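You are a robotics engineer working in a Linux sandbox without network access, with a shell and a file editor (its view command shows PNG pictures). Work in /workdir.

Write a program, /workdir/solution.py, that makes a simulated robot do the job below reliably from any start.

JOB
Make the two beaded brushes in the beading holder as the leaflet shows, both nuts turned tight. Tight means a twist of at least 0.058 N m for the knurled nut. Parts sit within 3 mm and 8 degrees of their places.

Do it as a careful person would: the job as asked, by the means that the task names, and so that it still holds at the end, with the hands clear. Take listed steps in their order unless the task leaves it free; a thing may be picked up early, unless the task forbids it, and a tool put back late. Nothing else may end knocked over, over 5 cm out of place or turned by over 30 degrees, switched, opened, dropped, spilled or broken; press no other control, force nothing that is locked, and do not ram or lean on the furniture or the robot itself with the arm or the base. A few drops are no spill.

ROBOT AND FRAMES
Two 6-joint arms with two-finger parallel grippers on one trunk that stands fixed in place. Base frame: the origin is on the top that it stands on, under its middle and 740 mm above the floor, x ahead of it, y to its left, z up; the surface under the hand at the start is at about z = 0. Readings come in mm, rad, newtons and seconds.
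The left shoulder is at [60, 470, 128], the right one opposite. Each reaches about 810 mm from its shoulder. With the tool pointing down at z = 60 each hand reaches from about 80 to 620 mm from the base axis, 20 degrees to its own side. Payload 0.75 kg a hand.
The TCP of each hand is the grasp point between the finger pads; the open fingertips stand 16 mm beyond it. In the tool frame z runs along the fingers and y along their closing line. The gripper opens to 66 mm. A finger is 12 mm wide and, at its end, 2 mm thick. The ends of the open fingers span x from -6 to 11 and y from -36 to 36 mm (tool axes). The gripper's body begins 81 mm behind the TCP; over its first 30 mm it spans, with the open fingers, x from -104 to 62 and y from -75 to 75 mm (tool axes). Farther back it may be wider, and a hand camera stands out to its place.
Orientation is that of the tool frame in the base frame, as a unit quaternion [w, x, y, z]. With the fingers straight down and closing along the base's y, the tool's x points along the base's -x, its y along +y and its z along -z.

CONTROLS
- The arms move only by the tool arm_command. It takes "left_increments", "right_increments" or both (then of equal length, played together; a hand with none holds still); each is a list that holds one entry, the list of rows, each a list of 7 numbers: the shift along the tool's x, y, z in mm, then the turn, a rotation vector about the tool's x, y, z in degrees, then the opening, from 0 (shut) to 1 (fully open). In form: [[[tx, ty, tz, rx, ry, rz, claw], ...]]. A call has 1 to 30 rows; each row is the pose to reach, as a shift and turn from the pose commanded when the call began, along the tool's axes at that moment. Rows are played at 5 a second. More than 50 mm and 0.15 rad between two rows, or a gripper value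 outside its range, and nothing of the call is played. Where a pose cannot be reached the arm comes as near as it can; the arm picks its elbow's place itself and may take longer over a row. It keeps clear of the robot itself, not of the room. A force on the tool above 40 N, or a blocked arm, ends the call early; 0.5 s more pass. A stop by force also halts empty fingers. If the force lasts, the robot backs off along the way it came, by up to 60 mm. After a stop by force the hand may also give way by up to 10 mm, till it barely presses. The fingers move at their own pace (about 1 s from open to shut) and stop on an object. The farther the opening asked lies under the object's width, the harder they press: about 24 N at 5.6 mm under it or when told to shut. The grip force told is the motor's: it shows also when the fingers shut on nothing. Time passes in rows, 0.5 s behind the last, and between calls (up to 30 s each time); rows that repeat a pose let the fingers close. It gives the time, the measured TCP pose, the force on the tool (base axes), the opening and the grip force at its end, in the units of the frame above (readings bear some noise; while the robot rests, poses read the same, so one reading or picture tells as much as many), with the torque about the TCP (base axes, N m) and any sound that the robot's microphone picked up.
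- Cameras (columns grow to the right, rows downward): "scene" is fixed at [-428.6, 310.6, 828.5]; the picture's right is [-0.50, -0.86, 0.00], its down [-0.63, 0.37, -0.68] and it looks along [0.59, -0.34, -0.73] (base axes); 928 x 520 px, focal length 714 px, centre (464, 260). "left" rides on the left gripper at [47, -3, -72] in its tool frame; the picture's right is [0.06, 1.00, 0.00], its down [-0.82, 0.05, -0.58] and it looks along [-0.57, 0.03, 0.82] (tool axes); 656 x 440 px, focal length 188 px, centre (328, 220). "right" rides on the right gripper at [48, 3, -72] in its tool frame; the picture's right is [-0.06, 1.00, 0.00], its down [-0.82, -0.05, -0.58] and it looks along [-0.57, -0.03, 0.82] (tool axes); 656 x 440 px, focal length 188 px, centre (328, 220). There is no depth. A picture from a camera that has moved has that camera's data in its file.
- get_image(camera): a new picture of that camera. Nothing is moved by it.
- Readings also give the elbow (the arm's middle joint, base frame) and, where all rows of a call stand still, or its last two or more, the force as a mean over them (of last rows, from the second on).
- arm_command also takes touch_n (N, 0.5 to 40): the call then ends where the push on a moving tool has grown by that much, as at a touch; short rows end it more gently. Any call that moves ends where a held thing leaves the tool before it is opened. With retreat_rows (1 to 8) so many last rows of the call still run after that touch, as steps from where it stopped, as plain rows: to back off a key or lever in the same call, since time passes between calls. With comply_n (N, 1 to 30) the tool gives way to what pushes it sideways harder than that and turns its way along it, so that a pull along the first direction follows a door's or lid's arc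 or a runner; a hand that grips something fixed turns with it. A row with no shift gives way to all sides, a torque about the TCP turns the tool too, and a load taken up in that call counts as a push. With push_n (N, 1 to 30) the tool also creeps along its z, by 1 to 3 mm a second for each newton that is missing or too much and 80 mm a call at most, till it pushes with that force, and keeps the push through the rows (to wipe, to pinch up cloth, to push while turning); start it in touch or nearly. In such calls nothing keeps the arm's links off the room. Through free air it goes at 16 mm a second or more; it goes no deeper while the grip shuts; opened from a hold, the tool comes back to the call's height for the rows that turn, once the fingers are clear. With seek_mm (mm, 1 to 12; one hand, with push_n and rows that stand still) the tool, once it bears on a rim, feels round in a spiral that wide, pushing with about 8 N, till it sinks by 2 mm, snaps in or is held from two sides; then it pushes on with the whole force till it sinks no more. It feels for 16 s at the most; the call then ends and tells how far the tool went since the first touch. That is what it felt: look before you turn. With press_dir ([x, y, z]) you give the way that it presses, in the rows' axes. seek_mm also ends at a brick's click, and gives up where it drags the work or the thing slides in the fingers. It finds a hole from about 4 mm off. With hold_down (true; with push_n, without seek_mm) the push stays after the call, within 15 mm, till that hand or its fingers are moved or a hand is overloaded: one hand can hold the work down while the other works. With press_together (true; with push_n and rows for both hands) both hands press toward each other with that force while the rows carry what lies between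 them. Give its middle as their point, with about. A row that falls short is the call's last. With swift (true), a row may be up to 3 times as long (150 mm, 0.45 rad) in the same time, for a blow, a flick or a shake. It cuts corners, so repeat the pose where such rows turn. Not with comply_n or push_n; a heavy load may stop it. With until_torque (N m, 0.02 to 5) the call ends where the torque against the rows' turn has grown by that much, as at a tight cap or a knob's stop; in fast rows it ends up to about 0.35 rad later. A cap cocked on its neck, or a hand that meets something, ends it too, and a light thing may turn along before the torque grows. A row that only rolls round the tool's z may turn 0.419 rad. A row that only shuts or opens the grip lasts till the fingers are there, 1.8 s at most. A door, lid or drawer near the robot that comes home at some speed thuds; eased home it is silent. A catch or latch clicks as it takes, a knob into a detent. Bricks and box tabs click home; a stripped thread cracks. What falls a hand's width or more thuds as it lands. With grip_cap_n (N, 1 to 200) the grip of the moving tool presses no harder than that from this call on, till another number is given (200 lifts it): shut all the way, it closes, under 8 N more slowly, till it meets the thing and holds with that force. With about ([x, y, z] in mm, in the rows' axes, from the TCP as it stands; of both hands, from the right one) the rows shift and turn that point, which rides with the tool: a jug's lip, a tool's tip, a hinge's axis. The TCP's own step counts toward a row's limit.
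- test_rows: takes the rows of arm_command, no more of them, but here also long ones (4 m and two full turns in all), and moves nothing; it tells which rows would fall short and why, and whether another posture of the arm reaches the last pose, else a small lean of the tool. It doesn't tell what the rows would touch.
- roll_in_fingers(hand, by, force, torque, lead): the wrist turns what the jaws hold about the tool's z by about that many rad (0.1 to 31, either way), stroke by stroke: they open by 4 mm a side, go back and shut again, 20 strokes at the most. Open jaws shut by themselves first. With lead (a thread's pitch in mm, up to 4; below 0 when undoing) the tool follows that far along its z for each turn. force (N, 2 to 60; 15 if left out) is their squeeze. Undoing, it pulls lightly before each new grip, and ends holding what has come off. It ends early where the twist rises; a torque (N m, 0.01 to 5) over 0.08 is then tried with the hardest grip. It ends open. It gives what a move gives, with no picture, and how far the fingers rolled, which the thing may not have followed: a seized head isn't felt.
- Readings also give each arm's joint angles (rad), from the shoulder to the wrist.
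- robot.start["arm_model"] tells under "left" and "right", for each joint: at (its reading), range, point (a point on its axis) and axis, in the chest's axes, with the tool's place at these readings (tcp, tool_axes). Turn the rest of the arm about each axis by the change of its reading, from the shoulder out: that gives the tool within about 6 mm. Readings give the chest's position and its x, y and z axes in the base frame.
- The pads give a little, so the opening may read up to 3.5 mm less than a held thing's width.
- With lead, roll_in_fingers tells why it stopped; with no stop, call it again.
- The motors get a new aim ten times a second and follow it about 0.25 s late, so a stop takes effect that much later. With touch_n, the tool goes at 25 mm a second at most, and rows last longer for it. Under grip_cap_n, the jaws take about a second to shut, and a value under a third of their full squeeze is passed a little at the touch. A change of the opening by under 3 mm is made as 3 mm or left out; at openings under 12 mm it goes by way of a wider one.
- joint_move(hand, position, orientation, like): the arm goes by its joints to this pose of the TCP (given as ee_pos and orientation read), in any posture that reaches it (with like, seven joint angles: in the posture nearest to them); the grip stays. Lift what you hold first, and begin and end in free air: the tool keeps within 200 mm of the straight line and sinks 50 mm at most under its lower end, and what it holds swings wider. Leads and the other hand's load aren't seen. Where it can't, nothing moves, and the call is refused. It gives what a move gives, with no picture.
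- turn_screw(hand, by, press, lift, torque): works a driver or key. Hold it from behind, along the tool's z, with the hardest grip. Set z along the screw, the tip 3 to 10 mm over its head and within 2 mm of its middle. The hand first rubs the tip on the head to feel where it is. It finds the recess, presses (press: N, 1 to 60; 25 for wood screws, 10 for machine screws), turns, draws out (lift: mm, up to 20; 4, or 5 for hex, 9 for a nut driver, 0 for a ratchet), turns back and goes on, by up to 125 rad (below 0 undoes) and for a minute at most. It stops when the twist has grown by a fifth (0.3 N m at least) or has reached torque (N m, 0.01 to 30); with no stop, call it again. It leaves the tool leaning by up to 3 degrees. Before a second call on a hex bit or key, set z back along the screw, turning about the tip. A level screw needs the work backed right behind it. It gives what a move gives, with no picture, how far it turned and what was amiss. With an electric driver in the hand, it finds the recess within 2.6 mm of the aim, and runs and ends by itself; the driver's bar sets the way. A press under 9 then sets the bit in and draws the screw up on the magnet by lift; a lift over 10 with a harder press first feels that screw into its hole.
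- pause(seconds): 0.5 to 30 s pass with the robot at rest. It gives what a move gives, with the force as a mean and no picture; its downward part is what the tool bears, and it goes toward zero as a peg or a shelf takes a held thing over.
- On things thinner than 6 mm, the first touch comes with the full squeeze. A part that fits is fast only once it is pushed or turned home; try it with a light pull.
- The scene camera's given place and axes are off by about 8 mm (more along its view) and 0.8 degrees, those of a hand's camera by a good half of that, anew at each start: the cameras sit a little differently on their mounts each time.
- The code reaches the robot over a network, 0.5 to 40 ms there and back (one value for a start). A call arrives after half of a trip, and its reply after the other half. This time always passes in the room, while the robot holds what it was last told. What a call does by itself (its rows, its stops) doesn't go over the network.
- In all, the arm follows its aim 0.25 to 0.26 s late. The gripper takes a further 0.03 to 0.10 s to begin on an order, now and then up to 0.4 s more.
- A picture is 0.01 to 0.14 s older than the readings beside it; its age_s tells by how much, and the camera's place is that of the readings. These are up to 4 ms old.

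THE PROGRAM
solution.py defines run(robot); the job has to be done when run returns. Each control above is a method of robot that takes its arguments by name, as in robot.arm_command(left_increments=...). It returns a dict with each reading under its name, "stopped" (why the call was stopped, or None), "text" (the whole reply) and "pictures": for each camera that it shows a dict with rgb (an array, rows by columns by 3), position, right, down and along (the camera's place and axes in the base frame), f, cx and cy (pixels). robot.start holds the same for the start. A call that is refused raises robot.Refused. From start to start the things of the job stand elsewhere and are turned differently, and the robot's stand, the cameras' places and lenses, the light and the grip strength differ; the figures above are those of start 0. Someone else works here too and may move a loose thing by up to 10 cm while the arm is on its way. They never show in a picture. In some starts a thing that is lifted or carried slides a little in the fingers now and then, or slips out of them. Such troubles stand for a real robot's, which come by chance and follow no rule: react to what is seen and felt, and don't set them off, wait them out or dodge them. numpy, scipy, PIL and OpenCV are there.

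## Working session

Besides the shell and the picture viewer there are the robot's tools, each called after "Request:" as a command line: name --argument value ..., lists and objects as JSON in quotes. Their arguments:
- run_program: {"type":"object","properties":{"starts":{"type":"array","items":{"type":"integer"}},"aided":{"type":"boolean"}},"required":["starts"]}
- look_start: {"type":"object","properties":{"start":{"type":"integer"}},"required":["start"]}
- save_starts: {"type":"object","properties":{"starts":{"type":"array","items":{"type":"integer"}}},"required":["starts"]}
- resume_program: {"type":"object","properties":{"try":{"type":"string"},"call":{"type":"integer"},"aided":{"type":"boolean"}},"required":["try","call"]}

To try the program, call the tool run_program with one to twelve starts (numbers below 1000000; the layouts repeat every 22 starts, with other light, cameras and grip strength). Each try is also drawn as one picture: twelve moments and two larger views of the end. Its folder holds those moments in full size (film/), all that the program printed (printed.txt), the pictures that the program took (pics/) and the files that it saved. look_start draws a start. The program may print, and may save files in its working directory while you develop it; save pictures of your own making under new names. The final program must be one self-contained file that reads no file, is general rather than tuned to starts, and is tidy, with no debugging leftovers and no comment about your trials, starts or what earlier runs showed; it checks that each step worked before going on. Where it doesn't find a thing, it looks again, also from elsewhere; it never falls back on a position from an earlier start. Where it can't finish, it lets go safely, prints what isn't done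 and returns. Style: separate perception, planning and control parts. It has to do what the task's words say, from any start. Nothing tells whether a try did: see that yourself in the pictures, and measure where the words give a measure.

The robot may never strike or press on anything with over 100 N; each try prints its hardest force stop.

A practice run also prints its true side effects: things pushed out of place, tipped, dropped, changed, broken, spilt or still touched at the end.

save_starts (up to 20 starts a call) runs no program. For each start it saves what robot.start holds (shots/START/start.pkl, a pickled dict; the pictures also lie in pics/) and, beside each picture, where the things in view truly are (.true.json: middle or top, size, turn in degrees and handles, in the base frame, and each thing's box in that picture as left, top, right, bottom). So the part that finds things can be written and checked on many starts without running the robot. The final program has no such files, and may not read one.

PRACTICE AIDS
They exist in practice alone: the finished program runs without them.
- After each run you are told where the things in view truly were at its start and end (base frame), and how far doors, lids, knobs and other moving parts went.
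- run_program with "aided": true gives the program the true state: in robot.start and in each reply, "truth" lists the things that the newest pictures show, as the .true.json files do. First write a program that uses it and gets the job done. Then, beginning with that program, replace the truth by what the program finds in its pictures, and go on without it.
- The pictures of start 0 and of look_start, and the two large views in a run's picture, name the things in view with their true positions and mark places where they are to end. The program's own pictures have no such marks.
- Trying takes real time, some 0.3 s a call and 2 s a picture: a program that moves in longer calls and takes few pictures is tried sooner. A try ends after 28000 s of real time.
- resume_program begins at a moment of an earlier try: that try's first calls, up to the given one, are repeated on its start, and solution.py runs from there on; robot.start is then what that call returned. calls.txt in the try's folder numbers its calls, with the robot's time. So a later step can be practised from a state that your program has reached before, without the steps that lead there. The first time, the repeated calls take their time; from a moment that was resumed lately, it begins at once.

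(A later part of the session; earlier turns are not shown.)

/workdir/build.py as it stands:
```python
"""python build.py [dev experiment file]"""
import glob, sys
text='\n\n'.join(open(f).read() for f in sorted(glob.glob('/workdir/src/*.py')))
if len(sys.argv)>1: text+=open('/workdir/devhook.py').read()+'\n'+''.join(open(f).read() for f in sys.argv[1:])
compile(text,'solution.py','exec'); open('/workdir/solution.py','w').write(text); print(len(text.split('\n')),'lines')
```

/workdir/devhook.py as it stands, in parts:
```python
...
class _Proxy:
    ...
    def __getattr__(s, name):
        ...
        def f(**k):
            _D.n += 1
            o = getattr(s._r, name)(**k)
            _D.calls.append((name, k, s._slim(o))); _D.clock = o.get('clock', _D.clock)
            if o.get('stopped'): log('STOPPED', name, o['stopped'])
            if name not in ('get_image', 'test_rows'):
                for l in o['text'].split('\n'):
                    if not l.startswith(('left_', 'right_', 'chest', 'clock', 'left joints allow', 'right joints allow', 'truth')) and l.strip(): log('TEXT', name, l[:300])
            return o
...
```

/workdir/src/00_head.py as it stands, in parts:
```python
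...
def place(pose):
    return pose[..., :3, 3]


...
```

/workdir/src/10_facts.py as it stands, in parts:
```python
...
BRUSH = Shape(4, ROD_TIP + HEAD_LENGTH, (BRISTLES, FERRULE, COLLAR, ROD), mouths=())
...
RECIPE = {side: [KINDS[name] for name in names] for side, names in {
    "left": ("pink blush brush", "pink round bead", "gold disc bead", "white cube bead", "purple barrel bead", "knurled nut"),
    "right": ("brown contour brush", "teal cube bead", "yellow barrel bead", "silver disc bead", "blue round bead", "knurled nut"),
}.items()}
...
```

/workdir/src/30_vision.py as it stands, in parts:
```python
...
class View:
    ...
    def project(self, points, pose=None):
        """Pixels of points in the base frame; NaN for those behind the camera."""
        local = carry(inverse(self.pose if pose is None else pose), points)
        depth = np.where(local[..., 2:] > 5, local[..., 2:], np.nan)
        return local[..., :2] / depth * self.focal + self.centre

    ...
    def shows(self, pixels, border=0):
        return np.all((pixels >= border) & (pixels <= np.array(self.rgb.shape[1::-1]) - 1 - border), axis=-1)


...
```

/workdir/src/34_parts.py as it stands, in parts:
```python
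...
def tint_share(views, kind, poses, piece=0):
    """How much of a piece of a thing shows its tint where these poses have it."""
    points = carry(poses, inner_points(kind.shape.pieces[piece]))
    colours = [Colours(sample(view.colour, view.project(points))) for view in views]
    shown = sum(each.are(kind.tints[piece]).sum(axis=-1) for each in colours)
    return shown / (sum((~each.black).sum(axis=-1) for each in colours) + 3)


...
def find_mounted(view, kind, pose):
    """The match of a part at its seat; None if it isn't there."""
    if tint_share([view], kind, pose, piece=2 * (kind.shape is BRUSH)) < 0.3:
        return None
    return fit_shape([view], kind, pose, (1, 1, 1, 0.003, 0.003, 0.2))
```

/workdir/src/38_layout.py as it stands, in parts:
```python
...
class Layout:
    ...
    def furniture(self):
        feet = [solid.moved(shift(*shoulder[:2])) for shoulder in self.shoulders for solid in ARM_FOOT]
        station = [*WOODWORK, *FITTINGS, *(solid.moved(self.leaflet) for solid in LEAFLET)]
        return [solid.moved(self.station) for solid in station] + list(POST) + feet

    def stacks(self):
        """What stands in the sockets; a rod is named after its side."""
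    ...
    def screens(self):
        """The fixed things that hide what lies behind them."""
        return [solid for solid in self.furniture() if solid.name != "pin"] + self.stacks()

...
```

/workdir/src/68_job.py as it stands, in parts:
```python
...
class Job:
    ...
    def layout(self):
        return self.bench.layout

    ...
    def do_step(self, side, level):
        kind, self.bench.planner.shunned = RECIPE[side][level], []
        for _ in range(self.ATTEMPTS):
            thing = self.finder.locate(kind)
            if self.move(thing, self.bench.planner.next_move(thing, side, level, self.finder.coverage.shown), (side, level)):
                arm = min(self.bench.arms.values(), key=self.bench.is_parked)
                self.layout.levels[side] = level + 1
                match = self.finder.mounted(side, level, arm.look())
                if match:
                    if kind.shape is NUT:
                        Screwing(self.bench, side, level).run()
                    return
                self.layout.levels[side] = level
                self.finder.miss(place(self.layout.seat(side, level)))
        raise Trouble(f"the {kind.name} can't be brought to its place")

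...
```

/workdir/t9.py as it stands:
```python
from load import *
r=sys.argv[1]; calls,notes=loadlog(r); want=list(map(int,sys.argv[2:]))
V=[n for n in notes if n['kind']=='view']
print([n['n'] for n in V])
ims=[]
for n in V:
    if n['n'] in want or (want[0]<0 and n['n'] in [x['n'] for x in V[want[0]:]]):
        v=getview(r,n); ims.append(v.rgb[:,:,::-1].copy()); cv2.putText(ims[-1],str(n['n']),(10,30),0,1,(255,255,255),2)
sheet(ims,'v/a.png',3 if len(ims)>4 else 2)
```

```bash
cd /workdir; grep -v "search True" runs/019_start4/log.txt | cut -c1-260 | head -50;  grep -v "search True" runs/019_start6/log.txt | cut -c1-260 | head -30
```

```text
[45 69s] stock [('brown contour brush', [166.0, -324.0, 26.0], 0.77), ('pink blush brush', [166.0, -248.0, 26.0], 0.67), ('pink round bead', [286.0, 9.0, 9.0], 1.17), ('red round bead', [139.0, 224.0, 17.0], 1.16), ('green cube bead', [197.0, 170.0, 16.0], 0.9
[45 69s] search False [167. -51.   0.] 0.43
[45 69s] CHECKPOINT prep call 45
[45 69s] CHECKPOINT left0 call 45
[47 75s] inspect pink blush brush [ 166. -248.   26.] -> pink blush brush [ 165.6 -247.6   26.2] q 0.73  true-est [-2.1  0.6 -0.2] yaw -90/173 tilt 90/90
[47 75s] == pink blush brush right cost 14 left take [ 196.3 -247.6   32.2] yaw -0 slant 28 put [173.4  -8.9  98.4] yaw 180 slant 62
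[49 79s] again pink blush brush [ 165.5 -248.3   25.8] o 0.63 b 0.00  true-est [-2.   1.3  0.2] yaw -90/164 tilt 90/90 [ 0.5 -0.7 -0.1  0.   0.   0. ]
[56 85s] grip 0.0 2.3
[59 86s] held [-0.3  0.1  1.4 -0.   0.9  0.3] o 0.54 b 0.00 w 2.5 blind:  true-est [-1.7  0.8  0.8] yaw -90/152 tilt 90/90
[62 95s] held [-0.6 -0.3 -2.8 -0.1  0.1  1.6] o 0.27 b 0.00 w 2.3 blind:  true-est [-2.6  1.6  0.5] yaw 93/180 tilt 1/1
[66 100s]   glide 136.3 miss [ 0.2 -0.1  0.8]
[67 102s]   glide 98.8 miss [-0.4 -0.5  0.2]
[70 105s] mounted None share 0.0  true-est [-2.4  1.8 -0.1] yaw 94/-0 tilt 0/0
[72 108s] inspect pink round bead [286.   9.   9.] -> pink round bead [285.7   9.1   9. ] q 1.13  true-est [-2.7  0.9 -0. ] yaw -121/-0 tilt 0/0
[73 111s] STOPPED arm_command stopped in row 12 (right hand): the force on the tool passed its limit at 44 N (the readings are from after the stop); the commanded pose is now the measured one
[73 111s] TEXT arm_command stops so far: 1, the hardest at 44 N
[73 111s] TEXT arm_command stopped in row 12 (right hand): the force on the tool passed its limit at 44 N (the readings are from after the stop); the commanded pose is now the measured one
[74 112s] TEXT joint_move stops so far: 1, the hardest at 44 N
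[75 114s] TEXT arm_command stops so far: 1, the hardest at 44 N
[77 119s] TEXT arm_command stops so far: 1, the hardest at 44 N
[78 123s] TEXT arm_command stops so far: 1, the hardest at 44 N
[79 125s] TEXT arm_command stops so far: 1, the hardest at 44 N
[81 128s] TEXT arm_command stops so far: 1, the hardest at 44 N
[82 131s] TEXT arm_command stops so far: 1, the hardest at 44 N
[84 133s] TEXT arm_command stops so far: 1, the hardest at 44 N
[86 135s] TEXT arm_command stops so far: 1, the hardest at 44 N
[88 138s] TEXT arm_command stops so far: 1, the hardest at 44 N
[89 141s] TEXT arm_command stops so far: 1, the hardest at 44 N
[91 145s] TEXT arm_command stops so far: 1, the hardest at 44 N
[92 148s] TEXT arm_command stops so far: 1, the hardest at 44 N
[94 151s] TEXT arm_command stops so far: 1, the hardest at 44 N
[95 153s] TEXT arm_command stops so far: 1, the hardest at 44 N
[97 156s] TEXT arm_command stops so far: 1, the hardest at 44 N
[99 160s] TEXT arm_command stops so far: 1, the hardest at 44 N
[100 162s] TEXT arm_command stops so far: 1, the hardest at 44 N
[102 164s] TEXT arm_command stops so far: 1, the hardest at 44 N
[104 166s] TEXT arm_command stops so far: 1, the hardest at 44 N
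[105 170s] TEXT arm_command stops so far: 1, the hardest at 44 N
[107 174s] TEXT arm_command stops so far: 1, the hardest at 44 N
[108 177s] TEXT arm_command stops so far: 1, the hardest at 44 N
[110 179s] TEXT arm_command stops so far: 1, the hardest at 44 N
[111 182s] TEXT arm_command stops so far: 1, the hardest at 44 N
[113 187s] TEXT arm_command stops so far: 1, the hardest at 44 N
[114 191s] TEXT arm_command stops so far: 1, the hardest at 44 N
[116 196s] TEXT arm_command stops so far: 1, the hardest at 44 N
[117 202s] TEXT arm_command stops so far: 1, the hardest at 44 N
[118 205s] TEXT arm_command stops so far: 1, the hardest at 44 N
[120 208s] TEXT arm_command stops so far: 1, the hardest at 44 N
[121 210s] TEXT arm_command stops so far: 1, the hardest at 44 N
[123 213s] TEXT arm_command stops so far: 1, the hardest at 44 N
[45 70s] stock [('pink round bead', [173.0, 295.0, 17.0], 0.83), ('brown contour brush', [162.0, -321.0, 27.0], 0.74), ('pink blush brush', [162.0, -245.0, 26.0], 0.69), ('pink round bead', [152.0, 272.0, 17.0], 1.09), ('red round bead', [132.0, 227.0, 17.0], 
[45 70s] search False [162. -48.   0.] 0.42
[45 70s] CHECKPOINT prep call 45
[45 70s] CHECKPOINT left0 call 45
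[47 75s] inspect pink blush brush [ 162. -245.   26.] -> pink blush brush [ 161.4 -245.8   26.2] q 0.77  true-est [ 2.1 -1.2 -0.1] yaw -90/175 tilt 90/90
[47 75s] == pink blush brush right cost 14 left take [ 192.2 -245.7   32.1] yaw 0 slant 28 put [168.2  -6.3  98.4] yaw -180 slant 62
[49 78s] again pink blush brush [ 161.  -245.6   25.9] o 0.63 b 0.00  true-est [ 2.5 -1.4  0.1] yaw -90/170 tilt 90/90 [ 0.3  0.2 -0.4  0.1  0.   0. ]
[54 83s] grip 0.0 2.3
[57 85s] held [-0.   0.3 -0.2  0.5  0.5  0.7] o 0.58 b 0.00 w 2.3 blind:  true-est [ 2.4 -1.1 -0.1] yaw -90/-136 tilt 90/90
[60 94s] held [ 0.3  0.6 -2.2 -0.1 -1.3  0.1] o 0.43 b 0.00 w 2.3 blind:  true-est [ 3.8 -1.   0.4] yaw 94/-180 tilt 1/0
[65 100s]   glide 135.8 miss [0.5 0.6 0.6]
[66 102s]   glide 98.3 miss [ 0.1 -0.  -0.4]
[69 105s] mounted None share 0.0  true-est [ 2.9 -1.7 -0.1] yaw 94/0 tilt 0/0
[73 115s] inspect pink round bead [173. 295.  17.] -> pink round bead [191.1 314.7  17.1] q 1.10  true-est [ 3.9 -1.7 -0.1] yaw -126/0 tilt 0/0
[77 121s] inspect pink round bead [152. 272.  17.] -> None
[155 273s] search False [162.  -6.  68.] 1.0
[158 278s] inspect pink round bead [191. 315.  17.] -> pink round bead [191.1 314.7  17.1] q 1.09  true-est [ 3.9 -1.7 -0.1] yaw -126/0 tilt 0/0
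[229 416s] search False [162.  -6.  68.] 1.0
[229 416s] PRINT Giving up: no pink blush brush can be found.
[229 416s] PRINT Not done: pink blush brush (left), brown contour brush (right), pink round bead (left), teal cube bead (right), gold disc bead (left), yellow barrel bead (right), white cube bead (left), silver disc bead (right), purple barrel bead (left), blu
```

```bash
cd /workdir && sed -i "s/'right joints allow', 'truth'/'right joints allow', 'truth', 'stops so far', 'stopped in'/" devhook.py && python t9.py 019_start4 47 49 59 62 68 70 >/dev/null
```

```text
(no output)
```

View /workdir/v/a.png

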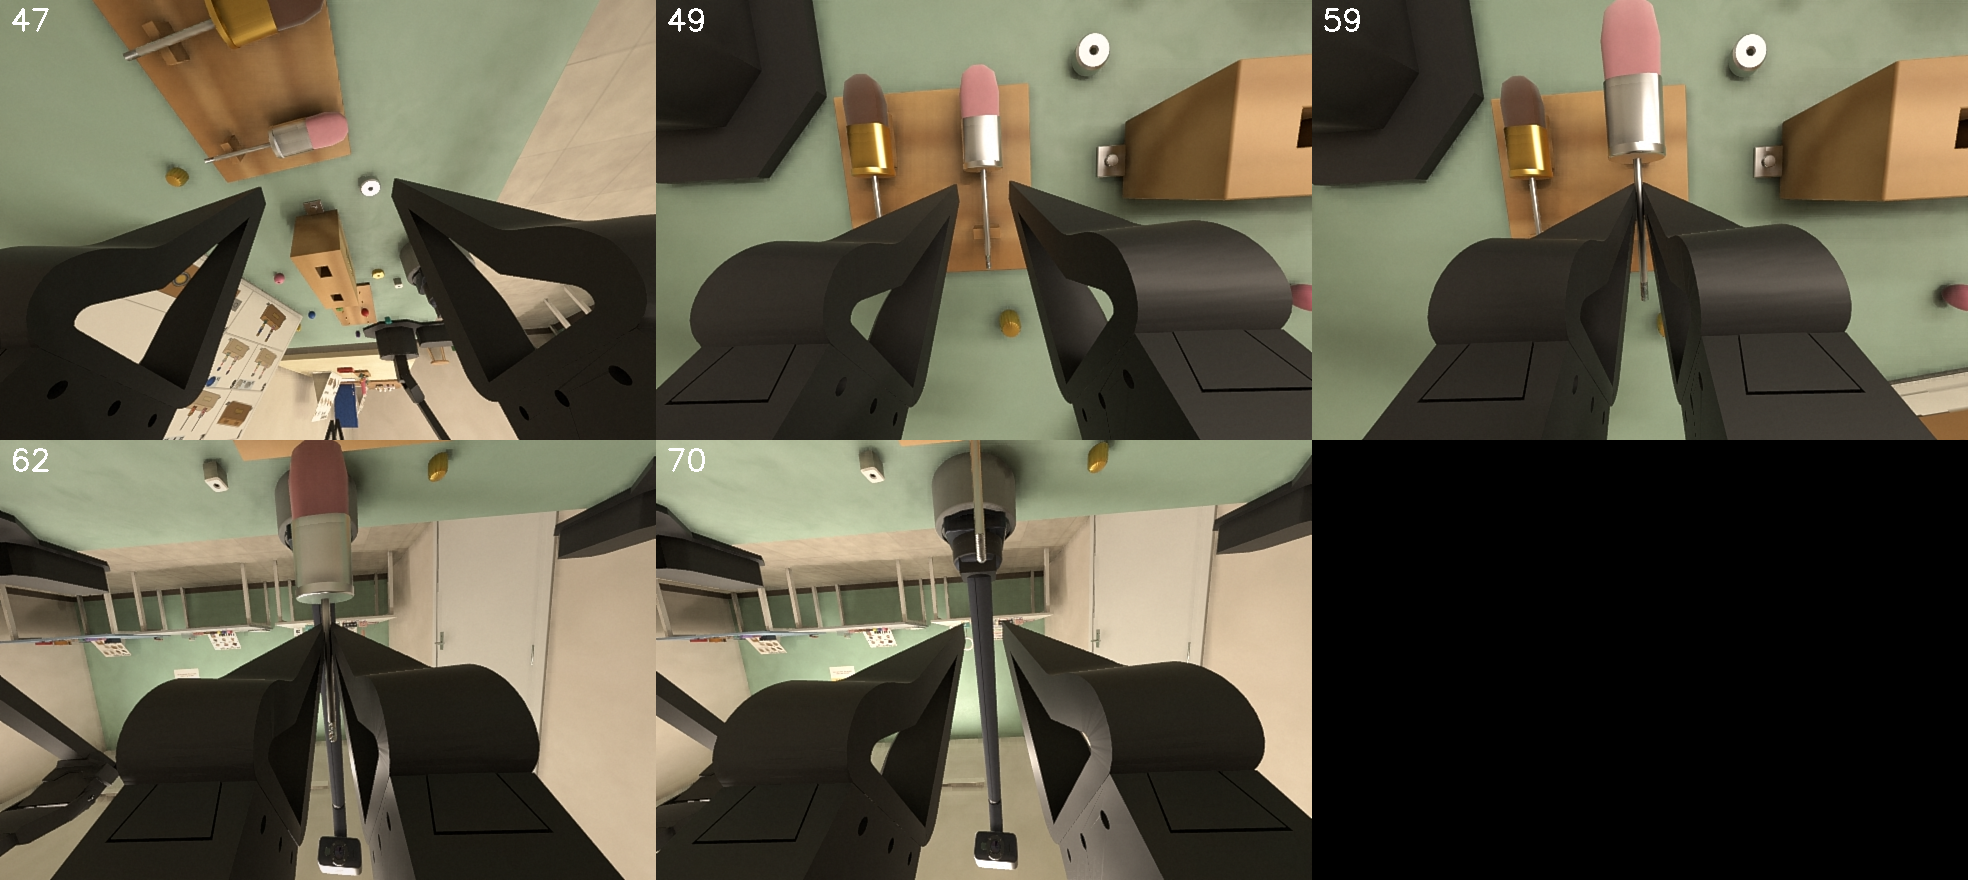

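```bash
cd /workdir && python - <<'E'
p='/workdir/src/38_layout.py'; s=open(p).read()
s=s.replace('''        return [solid for solid in self.furniture() if solid.name != "pin"] + self.stacks()''','''        return [solid for solid in self.furniture() + self.stacks() if solid.name not in ("pin", *RECIPE)]''')
open(p,'w').write(s)
p='/workdir/src/68_job.py'; s=open(p).read()
s=s.replace("                self.layout.levels[side] = level\n","                self.layout.levels[side] = max(level, 1)\n")
open(p,'w').write(s)
p='/workdir/src/34_parts.py'; s=open(p).read()
s=s.replace('''    if tint_share([view], kind, pose, piece=2 * (kind.shape is BRUSH)) < 0.3:
        return None
''','''    if not view.shows(view.project([place(pose)])[0], 25):
        return None
''')
open(p,'w').write(s)
E
python build.py e8.py
```

```text
2661 lines
```

Request:
run_program --starts '[4,6,3,8]' --aided true

```text
start 4: the program ran to its end; ended at 701 s after 464 calls; force stops 0; side effects: none; picture: runs/020_start4/film.png
truly, at the start (base frame, mm): pink blush brush middle [172.0, -247.0, 26.0], turned -90.0 degrees; pink round bead middle [283.0, 10.0, 9.0], turned -121.0 degrees; gold disc bead middle [91.0, 50.0, 5.0], turned 17.0 degrees; white cube bead middle [52.0, 95.0, 8.0], turned 8.0 degrees; purple barrel bead middle [183.0, 460.0, 10.0], turned -50.0 degrees; brown contour brush middle [172.0, -323.0, 26.0], turned -90.0 degrees; teal cube bead middle [77.0, 339.0, 8.0], turned 15.0 degrees; yellow barrel bead middle [357.0, 323.0, 10.0], turned -167.0 degrees; silver disc bead middle [89.0, -165.0, 5.0], turned -179.0 degrees; blue round bead middle [283.0, 228.0, 9.0], turned 132.0 degrees; knurled nut middle [38.0, -128.0, 9.0], turned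 -166.0 degrees; knurled nut middle [297.0, -231.0, 9.0], turned 19.0 degrees; notebook middle [625.0, -620.0, 7.0], turned -95.0 degrees; red round bead middle [136.0, 225.0, 17.0], turned -90.0 degrees; green cube bead middle [194.0, 171.0, 16.0], turned -90.0 degrees; leaflet middle [447.0, 58.0, 133.0], turned -80.0 degrees
truly, at the end (base frame, mm): pink blush brush middle [165.0, -9.0, 76.0], turned 90.0 degrees; gold disc bead middle [164.0, -9.0, 95.0], turned 8.0 degrees; white cube bead middle [164.0, -9.0, 108.0], turned -10.0 degrees; purple barrel bead middle [165.0, -8.0, 126.0], turned -67.0 degrees; brown contour brush middle [165.0, -92.0, 76.0], turned -89.0 degrees; teal cube bead middle [165.0, -92.0, 80.0], turned 171.0 degrees; yellow barrel bead middle [165.0, -92.0, 98.0], turned 123.0 degrees; silver disc bead middle [165.0, -92.0, 113.0], turned 147.0 degrees; blue round bead middle [165.0, -92.0, 127.0], turned 72.0 degrees; knurled nut middle [165.0, -92.0, 144.0], turned -98.0 degrees; knurled nut middle [165.0, -9.0, 144.0], turned 99.0 degrees; red round bead middle [136.0, 225.0, 17.0], turned -90.0 degrees; green cube bead middle [194.0, 171.0, 16.0], turned -90.0 degrees; notebook middle [625.0, -620.0, 7.0], turned -95.0 degrees
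Both brushes are made.
calls 464 clock 701 real 817

start 6: the program ran to its end; ended at 763 s after 489 calls; force stops 0; side effects: none; picture: runs/020_start6/film.png
truly, at the start (base frame, mm): pink blush brush middle [172.0, -247.0, 26.0], turned -90.0 degrees; pink round bead middle [156.0, 269.0, 17.0], turned -125.0 degrees; gold disc bead middle [256.0, 318.0, 5.0], turned -45.0 degrees; white cube bead middle [29.0, 266.0, 8.0], turned 153.0 degrees; purple barrel bead middle [152.0, 328.0, 18.0], turned 62.0 degrees; brown contour brush middle [172.0, -323.0, 26.0], turned -90.0 degrees; teal cube bead middle [280.0, 147.0, 8.0], turned 118.0 degrees; yellow barrel bead middle [243.0, 24.0, 10.0], turned 90.0 degrees; silver disc bead middle [55.0, 127.0, 5.0], turned -42.0 degrees; blue round bead middle [20.0, 327.0, 9.0], turned 111.0 degrees; knurled nut middle [339.0, -374.0, 9.0], turned 94.0 degrees; knurled nut middle [243.0, -75.0, 9.0], turned 33.0 degrees; notebook middle [625.0, -620.0, 7.0], turned -95.0 degrees; red round bead middle [136.0, 225.0, 17.0], turned -90.0 degrees; green cube bead middle [194.0, 171.0, 16.0], turned -90.0 degrees
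truly, at the end (base frame, mm): pink blush brush middle [165.0, -8.0, 76.0], turned 91.0 degrees; pink round bead middle [165.0, -7.0, 81.0], turned -147.0 degrees; gold disc bead middle [165.0, -7.0, 95.0], turned -99.0 degrees; white cube bead middle [165.0, -7.0, 108.0], turned 171.0 degrees; purple barrel bead middle [165.0, -7.0, 126.0], turned 44.0 degrees; brown contour brush middle [164.0, -92.0, 76.0], turned -88.0 degrees; teal cube bead middle [164.0, -92.0, 80.0], turned 1.0 degrees; yellow barrel bead middle [164.0, -93.0, 98.0], turned 91.0 degrees; silver disc bead middle [164.0, -93.0, 113.0], turned -60.0 degrees; blue round bead middle [164.0, -92.0, 127.0], turned -112.0 degrees; knurled nut middle [164.0, -92.0, 144.0], turned -128.0 degrees; knurled nut middle [165.0, -8.0, 144.0], turned -99.0 degrees; red round bead middle [136.0, 225.0, 17.0], turned -90.0 degrees; green cube bead middle [194.0, 171.0, 16.0], turned -90.0 degrees; notebook middle [625.0, -620.0, 7.0], turned -95.0 degrees
Both brushes are made.
calls 489 clock 763 real 920

start 3: the program ran to its end; ended at 945 s after 622 calls; force stops 5, the hardest at 49 N; side effects: none; picture: runs/020_start3/film.png
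truly, at the start (base frame, mm): pink blush brush middle [172.0, -247.0, 26.0], turned -90.0 degrees; pink round bead middle [243.0, -12.0, 9.0], turned -48.0 degrees; gold disc bead middle [272.0, 61.0, 5.0], turned -136.0 degrees; white cube bead middle [4.0, 280.0, 8.0], turned 30.0 degrees; purple barrel bead middle [79.0, 334.0, 8.0], turned -43.0 degrees; brown contour brush middle [172.0, -323.0, 26.0], turned -90.0 degrees; teal cube bead middle [250.0, 121.0, 8.0], turned -90.0 degrees; yellow barrel bead middle [52.0, -72.0, 10.0], turned -165.0 degrees; silver disc bead middle [36.0, 331.0, 5.0], turned -29.0 degrees; blue round bead middle [345.0, 345.0, 9.0], turned -26.0 degrees; knurled nut middle [270.0, -82.0, 9.0], turned -70.0 degrees; knurled nut middle [27.0, -124.0, 9.0], turned 66.0 degrees; notebook middle [625.0, -620.0, 7.0], turned -95.0 degrees; red round bead middle [136.0, 225.0, 17.0], turned -90.0 degrees; green cube bead middle [194.0, 171.0, 16.0], turned -90.0 degrees; leaflet middle [451.0, -92.0, 133.0], turned -79.0 degrees
truly, at the end (base frame, mm): pink blush brush middle [165.0, -7.0, 76.0], turned 92.0 degrees; pink round bead middle [165.0, -7.0, 81.0], turned -60.0 degrees; gold disc bead middle [165.0, -8.0, 95.0], turned -150.0 degrees; white cube bead middle [165.0, -8.0, 108.0], turned 93.0 degrees; purple barrel bead middle [165.0, -8.0, 126.0], turned 138.0 degrees; brown contour brush middle [164.0, -93.0, 76.0], turned -90.0 degrees; teal cube bead middle [164.0, -93.0, 80.0], turned -87.0 degrees; silver disc bead middle [164.0, -92.0, 113.0], turned -132.0 degrees; blue round bead middle [164.0, -93.0, 127.0], turned -64.0 degrees; knurled nut middle [164.0, -93.0, 144.0], turned -173.0 degrees; knurled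 nut middle [165.0, -7.0, 144.0], turned -32.0 degrees; red round bead middle [136.0, 225.0, 17.0], turned -90.0 degrees; green cube bead middle [194.0, 171.0, 16.0], turned -90.0 degrees; leaflet middle [451.0, -92.0, 133.0], turned -79.0 degrees; notebook middle [625.0, -620.0, 7.0], turned -95.0 degrees
Trouble with the pink round bead: the right arm finds no way
Trouble with the purple barrel bead: stopped in row 1 (left hand): the force on the tool passed its limit at 44 N (the readings are from after the stop); the commanded pose is now the measured one
Trouble with the purple barrel bead: stopped in row 1 (left hand): the force on the tool passed its limit at 45 N (the readings are from after the stop); the commanded pose is now the measured one
Trouble with the purple barrel bead: stopped in row 1 (left hand): the force on the tool passed its limit at 46 N (the readings are from after the stop); the commanded pose is now the measured one
Trouble with the purple barrel bead: stopped in row 1 (left hand): the force on the tool passed its limit at 49 N (the readings are from after the stop); the commanded pose is now the measured one
Trouble with the purple barrel bead: stopped in row 1 (left hand): the force on the tool passed its limit at 41 N (the readings are from after the stop); the commanded pose is now the measured one
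Both brushes are made.
calls 622 clock 945 real 1034

start 8: the program ran to its end; ended at 776 s after 501 calls; force stops 0; side effects: none; picture: runs/020_start8/film.png
truly, at the start (base frame, mm): pink blush brush middle [172.0, -247.0, 26.0], turned -90.0 degrees; pink round bead middle [41.0, 100.0, 9.0], turned -83.0 degrees; gold disc bead middle [55.0, 310.0, 5.0], turned 70.0 degrees; white cube bead middle [258.0, 166.0, 8.0], turned -152.0 degrees; purple barrel bead middle [301.0, 32.0, 10.0], turned -79.0 degrees; brown contour brush middle [172.0, -323.0, 26.0], turned -90.0 degrees; teal cube bead middle [91.0, 25.0, 8.0], turned -138.0 degrees; yellow barrel bead middle [90.0, -127.0, 10.0], turned -104.0 degrees; silver disc bead middle [253.0, -39.0, 5.0], turned 56.0 degrees; blue round bead middle [297.0, 390.0, 9.0], turned -33.0 degrees; knurled nut middle [370.0, -459.0, 9.0], turned -95.0 degrees; knurled nut middle [237.0, -412.0, 9.0], turned -94.0 degrees; leaflet middle [452.0, -147.0, 133.0], turned -95.0 degrees; green cube bead middle [194.0, 171.0, 16.0], turned -90.0 degrees; red round bead middle [136.0, 225.0, 17.0], turned -90.0 degrees
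truly, at the end (base frame, mm): pink blush brush middle [166.0, -8.0, 76.0], turned 91.0 degrees; gold disc bead middle [166.0, -8.0, 95.0], turned 67.0 degrees; white cube bead middle [166.0, -8.0, 108.0], turned 174.0 degrees; purple barrel bead middle [166.0, -8.0, 126.0], turned -99.0 degrees; brown contour brush middle [165.0, -91.0, 76.0], turned -90.0 degrees; teal cube bead middle [166.0, -91.0, 80.0], turned 171.0 degrees; silver disc bead middle [165.0, -92.0, 113.0], turned 60.0 degrees; blue round bead middle [165.0, -91.0, 127.0], turned -144.0 degrees; knurled nut middle [166.0, -8.0, 144.0], turned 85.0 degrees; knurled nut middle [165.0, -91.0, 144.0], turned 134.0 degrees; red round bead middle [136.0, 225.0, 17.0], turned -90.0 degrees; green cube bead middle [194.0, 171.0, 16.0], turned -90.0 degrees; leaflet middle [452.0, -147.0, 133.0], turned -95.0 degrees; notebook middle [625.0, -620.0, 7.0], turned -95.0 degrees
Both brushes are made.
calls 501 clock 776 real 871
```

```bash
cd /workdir; grep -v "search True\|CHECKPOINT\|  glide\|  roll" runs/020_start4/log.txt | sed 's/ round bead\| disc bead\| cube bead\| barrel bead//g; s/  */ /g' | cut -c1-200 | sed -n 2,200p
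```

```text
[45 69s] search False [167. -51. 0.] 0.43
[47 75s] inspect pink blush brush [ 165. -248. 26.] -> pink blush brush [ 164.9 -247.8 26.3] q 0.76 true-est [-1.4 0.8 -0.3] yaw -90/168 tilt 90/90
[47 75s] == pink blush brush right cost 14 left take [ 195.7 -247.9 32.3] yaw -0 slant 28 put [173. -8.9 98.4] yaw 180 slant 62
[49 79s] again pink blush brush [ 165. -248.2 26.1] o 0.60 b 0.00 true-est [-1.5 1.2 -0.1] yaw -90/162 tilt 90/90 [ 0.2 -0.3 0.1 -0.1 0. 0. ]
[56 85s] grip 0.0 2.3
[59 86s] held [0.3 0.1 0.1 0.4 0. 0.4] o 0.54 b 0.00 w 2.3 blind: true-est [-2.2 1.2 0.8] yaw -90/-169 tilt 90/90
[62 95s] held [ 0.2 -0.2 -2.3 -0.3 0.3 1.6] o 0.27 b 0.00 w 2.3 blind: true-est [-1.7 1.1 -0.2] yaw 94/-180 tilt 0/0
[70 105s] mounted None share 0.0 true-est [-1. 1.9 -0.1] yaw 94/-0 tilt 0/0
[74 116s] mounted pink blush brush [167.6 -8.7 66.4] o 0.50 b 0.00 true-est [-1.6 1.7 1.1] yaw 94/12 tilt 0/0 share 0.9 true-est [-1. 1.9 -0.1] yaw 94/-0 tilt 0/0
[77 122s] inspect brown contour brush [ 165. -324. 26.] -> brown contour brush [ 164.9 -324.3 26. ] q 0.63 true-est [-1.4 1.2 -0. ] yaw -90/1 tilt 90/90
[77 122s] == brown contour brush right cost 9 right take [ 195.7 -324.2 32.2] yaw 0 slant 28 put [160.8 -92.9 98.4] yaw -0 slant 62
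[79 124s] again brown contour brush [ 165.1 -324.2 26. ] o 0.62 b 0.00 true-est [-1.6 1.2 -0. ] yaw -90/6 tilt 90/90 [ 0. 0.1 0.2 0.2 -0.1 0. ]
[83 127s] grip 0.0 2.3
[86 129s] held [-0.5 0. -1.7 -0.1 -1. -0.1] o 0.60 b 0.00 w 2.3 blind: true-est [-0.2 1.6 1.5] yaw -90/54 tilt 90/90
[89 135s] held [ 0.2 -0.1 2.4 -0. 1.7 0.3] o 0.46 b 0.00 w 2.3 blind: true-est [-3.1 0.7 0.6] yaw -86/0 tilt 1/1
[96 145s] mounted None share 0.0 true-est [-2.9 0.9 -0.1] yaw -85/-0 tilt 0/0
[98 150s] mounted brown contour brush [166.8 -93.7 66.4] o 0.40 b 0.00 true-est [-2.8 1.7 1.1] yaw -85/11 tilt 0/0 share 0.55 true-est [-2.9 0.9 -0.1] yaw -85/-0 tilt 0/0
[100 153s] inspect pink [285. 9. 9.] -> pink [284.6 9.5 9. ] q 1.16 true-est [-1.6 0.5 -0. ] yaw -121/0 tilt 0/0
[100 153s] == pink left cost 0 left take [287.4 6.7 19. ] yaw -45 slant 0 put [169. -12.4 91. ] yaw -60 slant 0
[103 161s] again pink [285.2 9.3 9. ] o 0.86 b 1.00 true-est [-2.2 0.7 -0. ] yaw -121/-0 tilt 0/0 [ 0.6 -0.2 0. -0. -0. -0. ]
[109 166s] grip 0.0 18.9
[112 168s] held [ 1.4 0. -0.2 -0.2 -1. -0. ] o 0.83 b 1.00 w 18.9 blind: true-est [-3.1 1.9 0.3] yaw -121/-0 tilt 0/0
[114 171s] held [ 1.5 0. -0.3 -0.4 -0.2 0. ] o 0.80 b 1.00 w 18.9 blind: true-est [-3.3 1.6 -0.8] yaw -136/-15 tilt 0/0
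[123 181s] mounted pink [166.8 -8.2 81.5] o 0.73 b 0.13 true-est [-1.8 1.2 -0.5] yaw -136/-2 tilt 0/0 share 0.86 true-est [-2. 1.9 0. ] yaw -136/-0 tilt 0/0
[125 184s] inspect teal [ 79. 340. 8.] -> teal [ 78.5 338.6 7.9] q 1.07 true-est [-1.5 0.4 0.1] yaw 15/14 tilt 0/0
[125 184s] == teal left cost 30 right take [ 80.4 330.9 16.9] yaw -76 slant 22 put [166.9 -84.9 89. ] yaw 90 slant 22
[127 186s] again teal [ 78.5 338.6 7.9] o 0.79 b 1.00 true-est [-1.5 0.4 0.1] yaw 15/15 tilt 0/0 [ 0.1 -0. 0. 0. -0. 1. ]
[133 191s] grip 0.0 14.7
[136 192s] held [-2.4 -0.1 3.2 -0.2 3.9 -0.1] o 0.70 b 0.27 w 14.7 blind: true-est [-1.8 1. 1. ] yaw 15/15 tilt 1/1
[139 201s] held [-1.5 0.2 3.2 -0.3 0.5 0.3] o 0.72 b -1.00 w 14.7 blind: true-est [-1.5 0.1 -0.4] yaw 178/180 tilt 1/0
[150 213s] mounted teal [167.4 -92.5 79.7] o 0.60 b 0.11 true-est [-2.4 0.5 0.3] yaw 178/-1 tilt 0/0 share 0.67 true-est [-1.9 0.9 0. ] yaw 178/-0 tilt 0/0
[152 217s] inspect gold [93. 49. 5.] -> gold [93. 49.7 5. ] q 1.20 true-est [-2. 0.3 0. ] yaw 17/-0 tilt 0/0
[152 217s] == gold right cost 14 left take [97. 49.7 17.8] yaw -0 slant 0 put [170.8 -9.9 107.8] yaw -15 slant 0
[155 225s] again gold [92.9 49.4 5. ] o 0.85 b 1.00 true-est [-1.9 0.6 0. ] yaw 17/-0 tilt 0/0 [-0.1 -0.3 0. -0. -0. -0. ]
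[164 233s] grip 0.0 21.4
[167 234s] held [-0.9 0. -0.4 0.1 -0.8 -0. ] o 0.85 b -0.04 w 21.4 blind: true-est [-1. 0.6 0.1] yaw 20/0 tilt 0/1
[169 237s] held [-1. 0. -0.1 0. -1.8 -0. ] o 0.85 b -0.09 w 21.4 blind: true-est [-1.1 0.9 0.7] yaw 20/0 tilt 1/0
[175 245s] mounted gold [167.7 -8.3 95.1] o 0.67 b -1.00 true-est [-1.7 1.3 -0.1] yaw 21/-0 tilt 0/0 share 0.9 true-est [-1. 1.9 0. ] yaw 21/-0 tilt 0/0
[178 252s] inspect yellow [361. 322. 10.] -> yellow [359.3 322.3 10. ] q 1.13 true-est [-2.3 0.7 -0. ] yaw -167/0 tilt 0/0
[178 252s] == yellow left cost 9 right take [357.4 329.5 17.8] yaw 105 slant 22 put [168.8 -85.7 105.8] yaw 75 slant 22
[180 255s] again yellow [359.2 322.6 10. ] o 0.72 b 1.00 true-est [-2.2 0.4 0. ] yaw -167/-0 tilt 0/0 [-0. 0.3 -0. 0. 0. -0. ]
[184 259s] grip 0.0 15.8
[187 260s] held [ 0.1 0.2 -0.1 0.3 3.9 0.1] o 0.78 b 0.42 w 15.8 blind: true-est [-2.4 -0.3 0.2] yaw -167/-0 tilt 0/0
[190 267s] held [-0.5 0.2 1.2 0.2 8.4 0.1] o 0.60 b 0.62 w 15.8 blind: true-est [-2. 0.8 0.6] yaw 163/-30 tilt 1/0
[196 275s] mounted yellow [165.7 -91.3 98.3] o 0.26 b -1.00 true-est [-1.7 -0.7 -0.3] yaw 129/-1 tilt 0/0 share 0.82 true-est [-2.9 0.9 0. ] yaw 129/-0 tilt 0/0
[198 279s] inspect white [54. 95. 8.] -> white [53.8 95. 7.9] q 1.04 true-est [-1.8 0. 0.1] yaw 8/7 tilt 0/0
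[198 279s] == white left cost 5 left take [59.9 95.7 17.5] yaw 7 slant 12 put [173.1 -8.9 117.7] yaw -0 slant 12
[200 280s] again white [54.2 94.6 7.9] o 0.78 b 1.00 true-est [-2.2 0.4 0.1] yaw 8/7 tilt 0/0 [ 0.3 -0.4 0. 0. -0. 0.5]
[204 284s] grip 0.0 14.7
[207 286s] held [-1.2 0.3 2.1 0.1 1.7 0.1] o 0.70 b 1.00 w 14.7 blind: true-est [-1.7 0.7 0.6] yaw 8/7 tilt 0/0
[209 289s] held [-1. 0.4 2. 0.5 2.5 -0.1] o 0.66 b 1.00 w 14.7 blind: true-est [-2.6 1.1 0.7] yaw 1/0 tilt 1/0
[217 298s] mounted white [166.5 -8.4 108.4] o 0.81 b 0.22 true-est [-2.5 0.4 -0.4] yaw 1/-0 tilt 0/0 share 0.89 true-est [-3. 0.9 0. ] yaw 1/-0 tilt 0/0
[220 304s] inspect silver [ 92. -165. 5.] -> silver [ 91. -165.2 5. ] q 0.80 true-est [-2. 0.2 0. ] yaw -179/-0 tilt 0/0
[220 304s] == silver right cost 0 right take [ 87.1 -166.3 17.8] yaw -165 slant 0 put [162.9 -92.9 125.8] yaw 180 slant 0
[223 314s] again silver [ 91.3 -165.4 5. ] o 0.52 b 1.00 true-est [-2.3 0.4 -0. ] yaw -179/-0 tilt 0/0 [ 0.3 -0.2 0. -0. 0. -0. ]
[229 320s] grip 0.0 22.1
[232 321s] held [-3.4 -0.2 1.8 -0. 10.1 0. ] o 0.77 b -1.00 w 22.1 blind: true-est [-1.3 0.4 1.1] yaw 180/-0 tilt 0/0
[234 324s] held [ 0. 0.2 -1.3 -0.2 -3.1 -0. ] o 0.71 b -1.00 w 22.1 blind: true-est [-1.8 1.4 1.3] yaw 165/-15 tilt 0/0
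[242 332s] mounted silver [166.8 -92.6 112.6] o 0.54 b 1.00 true-est [-1.8 1.6 0.4] yaw 153/-10 tilt 0/0 share 0.65 true-est [-1.9 1.9 0. ] yaw 153/-0 tilt 0/0
[246 341s] inspect purple [186. 461. 10.] -> purple [184.9 460.4 10. ] q 1.12 true-est [-1.9 -0.4 -0. ] yaw -50/0 tilt 0/0
[246 341s] == purple left cost 13 left take [192.3 460.4 17.8] yaw -0 slant 22 put [174.4 -8.9 133.8] yaw -0 slant 22
[248 343s] again purple [185.5 460.7 10. ] o 0.86 b 1.00 true-est [-2.5 -0.7 0. ] yaw -50/0 tilt 0/0 [ 0.7 0.2 -0. 0. -0. 0. ]
[254 348s] grip 0.0 15.8
[257 350s] held [ 0.8 0. -2.7 0.3 -0.2 0.1] o 0.82 b 0.73 w 15.8 blind: true-est [-1.9 -0.1 0. ] yaw -50/0 tilt 0/0
[259 355s] held [ 1.1 0.1 -3.1 0.3 -1.1 0.1] o 0.73 b 0.60 w 15.8 blind: true-est [-2.3 1.3 1.2] yaw -50/0 tilt 0/0
[265 362s] mounted purple [167.2 -8.6 125.8] o 0.81 b -1.00 true-est [-2.2 0.6 0.2] yaw -55/-1 tilt 0/0 share 0.86 true-est [-2. 0.9 0. ] yaw -55/-0 tilt 0/0
[267 367s] inspect blue [286. 227. 9.] -> blue [284.8 227.7 9. ] q 1.09 true-est [-1.8 0.3 0. ] yaw 132/0 tilt 0/0
[267 367s] == blue left cost 9 right take [284.7 227.7 20. ] yaw 0 slant 22 put [166.8 -92.8 138. ] yaw -45 slant 22
[269 372s] again blue [285.5 227.8 8.9] o 0.80 b 1.00 true-est [-2.5 0.2 0.1] yaw 132/0 tilt 0/0 [ 0.7 0. -0. -0. 0. -0. ]
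[273 376s] grip 0.0 19.5
[276 377s] held [ 0.3 0.1 -0.8 0.3 9.3 -0.1] o 0.65 b 1.00 w 19.5 blind: true-est [-3.3 0.7 0.9] yaw 131/-0 tilt 0/0
[278 382s] held [ 0.4 0.1 -0.9 0.2 10.3 -0.1] o 0.79 b 1.00 w 18.9 blind: true-est [-3.1 2.4 0.8] yaw 77/-45 tilt 0/1
[286 391s] mounted blue [166.4 -92.7 127. ] o 0.82 b -1.00 true-est [-2.4 0.7 0. ] yaw 77/2 tilt 0/0 share 0.79 true-est [-2.9 0.9 0. ] yaw 77/-0 tilt 0/0
[291 402s] inspect knurled nut [ 298. -233. 8.] -> knurled nut [ 299.5 -232.3 8. ] q 0.86 true-est [-2.5 1.3 1. ] yaw 19/0 tilt 0/0
[291 402s] == knurled nut right cost 0 left take [ 299.5 -232.3 18. ] yaw 120 slant 0 put [167. -8.9 154.5] yaw 150 slant 0
[294 410s] again knurled nut [ 299.7 -233.2 8.5] o 0.78 b 1.00 true-est [-2.7 2.2 0.5] yaw 19/0 tilt 0/0 [ 0.1 -0.9 0.5 -0. -0. 0. ]
[300 415s] grip 0.0 16.6
[303 416s] held [ 2.2 0.2 -1.6 0.1 -2.4 -0. ] o 0.80 b 0.99 w 16.6 blind: true-est [-1.8 1.6 -0.4] yaw 19/0 tilt 0/0
[305 422s] held [ 2.1 0.2 -1.1 -0.1 -2.3 -0. ] o 0.71 b -0.85 w 16.6 blind: true-est [-2.1 1. -1.2] yaw 124/105 tilt 1/1
[315 436s] mounted knurled nut [167.3 -9. 146.2] o 0.68 b 0.50 true-est [-2.3 1. 1.8] yaw 164/3 tilt 0/0 share 0.87 true-est [-2. 0.9 3.5] yaw 164/-0 tilt 0/0
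[325 448s] twists 0.011278021078250404 [0.04, -0.01, -0.0, -0.02, 0.01, 0.04, 0.02, 0.04]
[330 455s] grip 0.0 15.5
[336 466s] grip 0.0 15.8
[345 485s] grip 0.0 15.8
[354 501s] grip 0.0 15.8
[359 516s] grip 0.0 15.5
[368 531s] grip 0.0 15.8
[369 536s] STOPPED arm_command stopped in row 23 (right hand): the torque grew by the amount asked; the commanded pose is now the measured one
[373 541s] grip 0.0 15.8
[379 545s] twists True [0.02, 0.04, 0.0, 0.02, 0.19, 0.2]
[383 549s] after screwing [('pink b', [165.0, -9.0, 76.0], 90.0), ('pink r', [164.0, -9.0, 81.0], -148.0), ('gold d', [164.0, -9.0, 95.0], 8.0), ('white ', [164.0, -9.0, 108.0], -10.0), ('purple', [16
[388 558s] inspect knurled nut [ 40. -129. 8.] -> knurled nut [ 39.1 -128.4 8.4] q 1.02 true-est [-1.1 0.4 0.6] yaw -166/0 tilt 0/0
[388 558s] == knurled nut right cost 0 right take [ 39.1 -128.4 18.4] yaw 150 slant 0 put [166.9 -92.9 154.5] yaw 135 slant 0
[390 564s] again knurled nut [ 40. -128.7 8.5] o 0.70 b 1.00 true-est [-2. 0.7 0.5] yaw -166/0 tilt 0/0 [ 0.9 -0.3 0.1 -0. -0. 0. ]
[395 568s] grip 0.0 16.8
[398 570s] held [ 1.1 0. -3. -0.1 -1.5 0. ] o 0.78 b 0.30 w 16.8 blind: true-est [-2.4 1.1 1.1] yaw -166/0 tilt 0/0
[400 574s] held [ 0.8 0.1 -2.2 -0. -1.1 0. ] o 0.71 b -0.82 w 16.8 blind: true-est [-2.3 0.6 0.4] yaw -91/75 tilt 0/0
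[406 586s] mounted knurled nut [166.4 -92.5 146.2] o 0.68 b 0.66 true-est [-1.4 1.5 1.8] yaw -43/0 tilt 0/0 share 0.87 true-est [-1.9 1.9 3.5] yaw -43/-0 tilt 0/0
[416 598s] twists 0.011362762530929769 [0.01, 0.01, -0.0, -0.01, 0.04, 0.02, -0.02, 0.04]
[423 606s] grip 0.0 16.8
[428 618s] grip 0.0 16.8
[433 632s] grip 0.0 16.8
[440 648s] grip 0.0 16.8
[444 661s] grip 0.0 16.8
[450 676s] grip 0.0 16.8
[451 684s] STOPPED arm_command stopped in row 22 (right hand): the torque grew by the amount asked; the commanded pose is now the measured one
[456 690s] grip 0.0 16.8
[459 692s] twists True [0.09, 0.14, 0.13]
[463 696s] after screwing [('pink b', [165.0, -9.0, 76.0], 90.0), ('pink r', [164.0, -9.0, 81.0], -148.0), ('gold d', [164.0, -9.0, 95.0], 8.0), ('white ', [164.0, -9.0, 108.0], -10.0), ('purple', [16
[464 701s] PRINT Both brushes are made.
```

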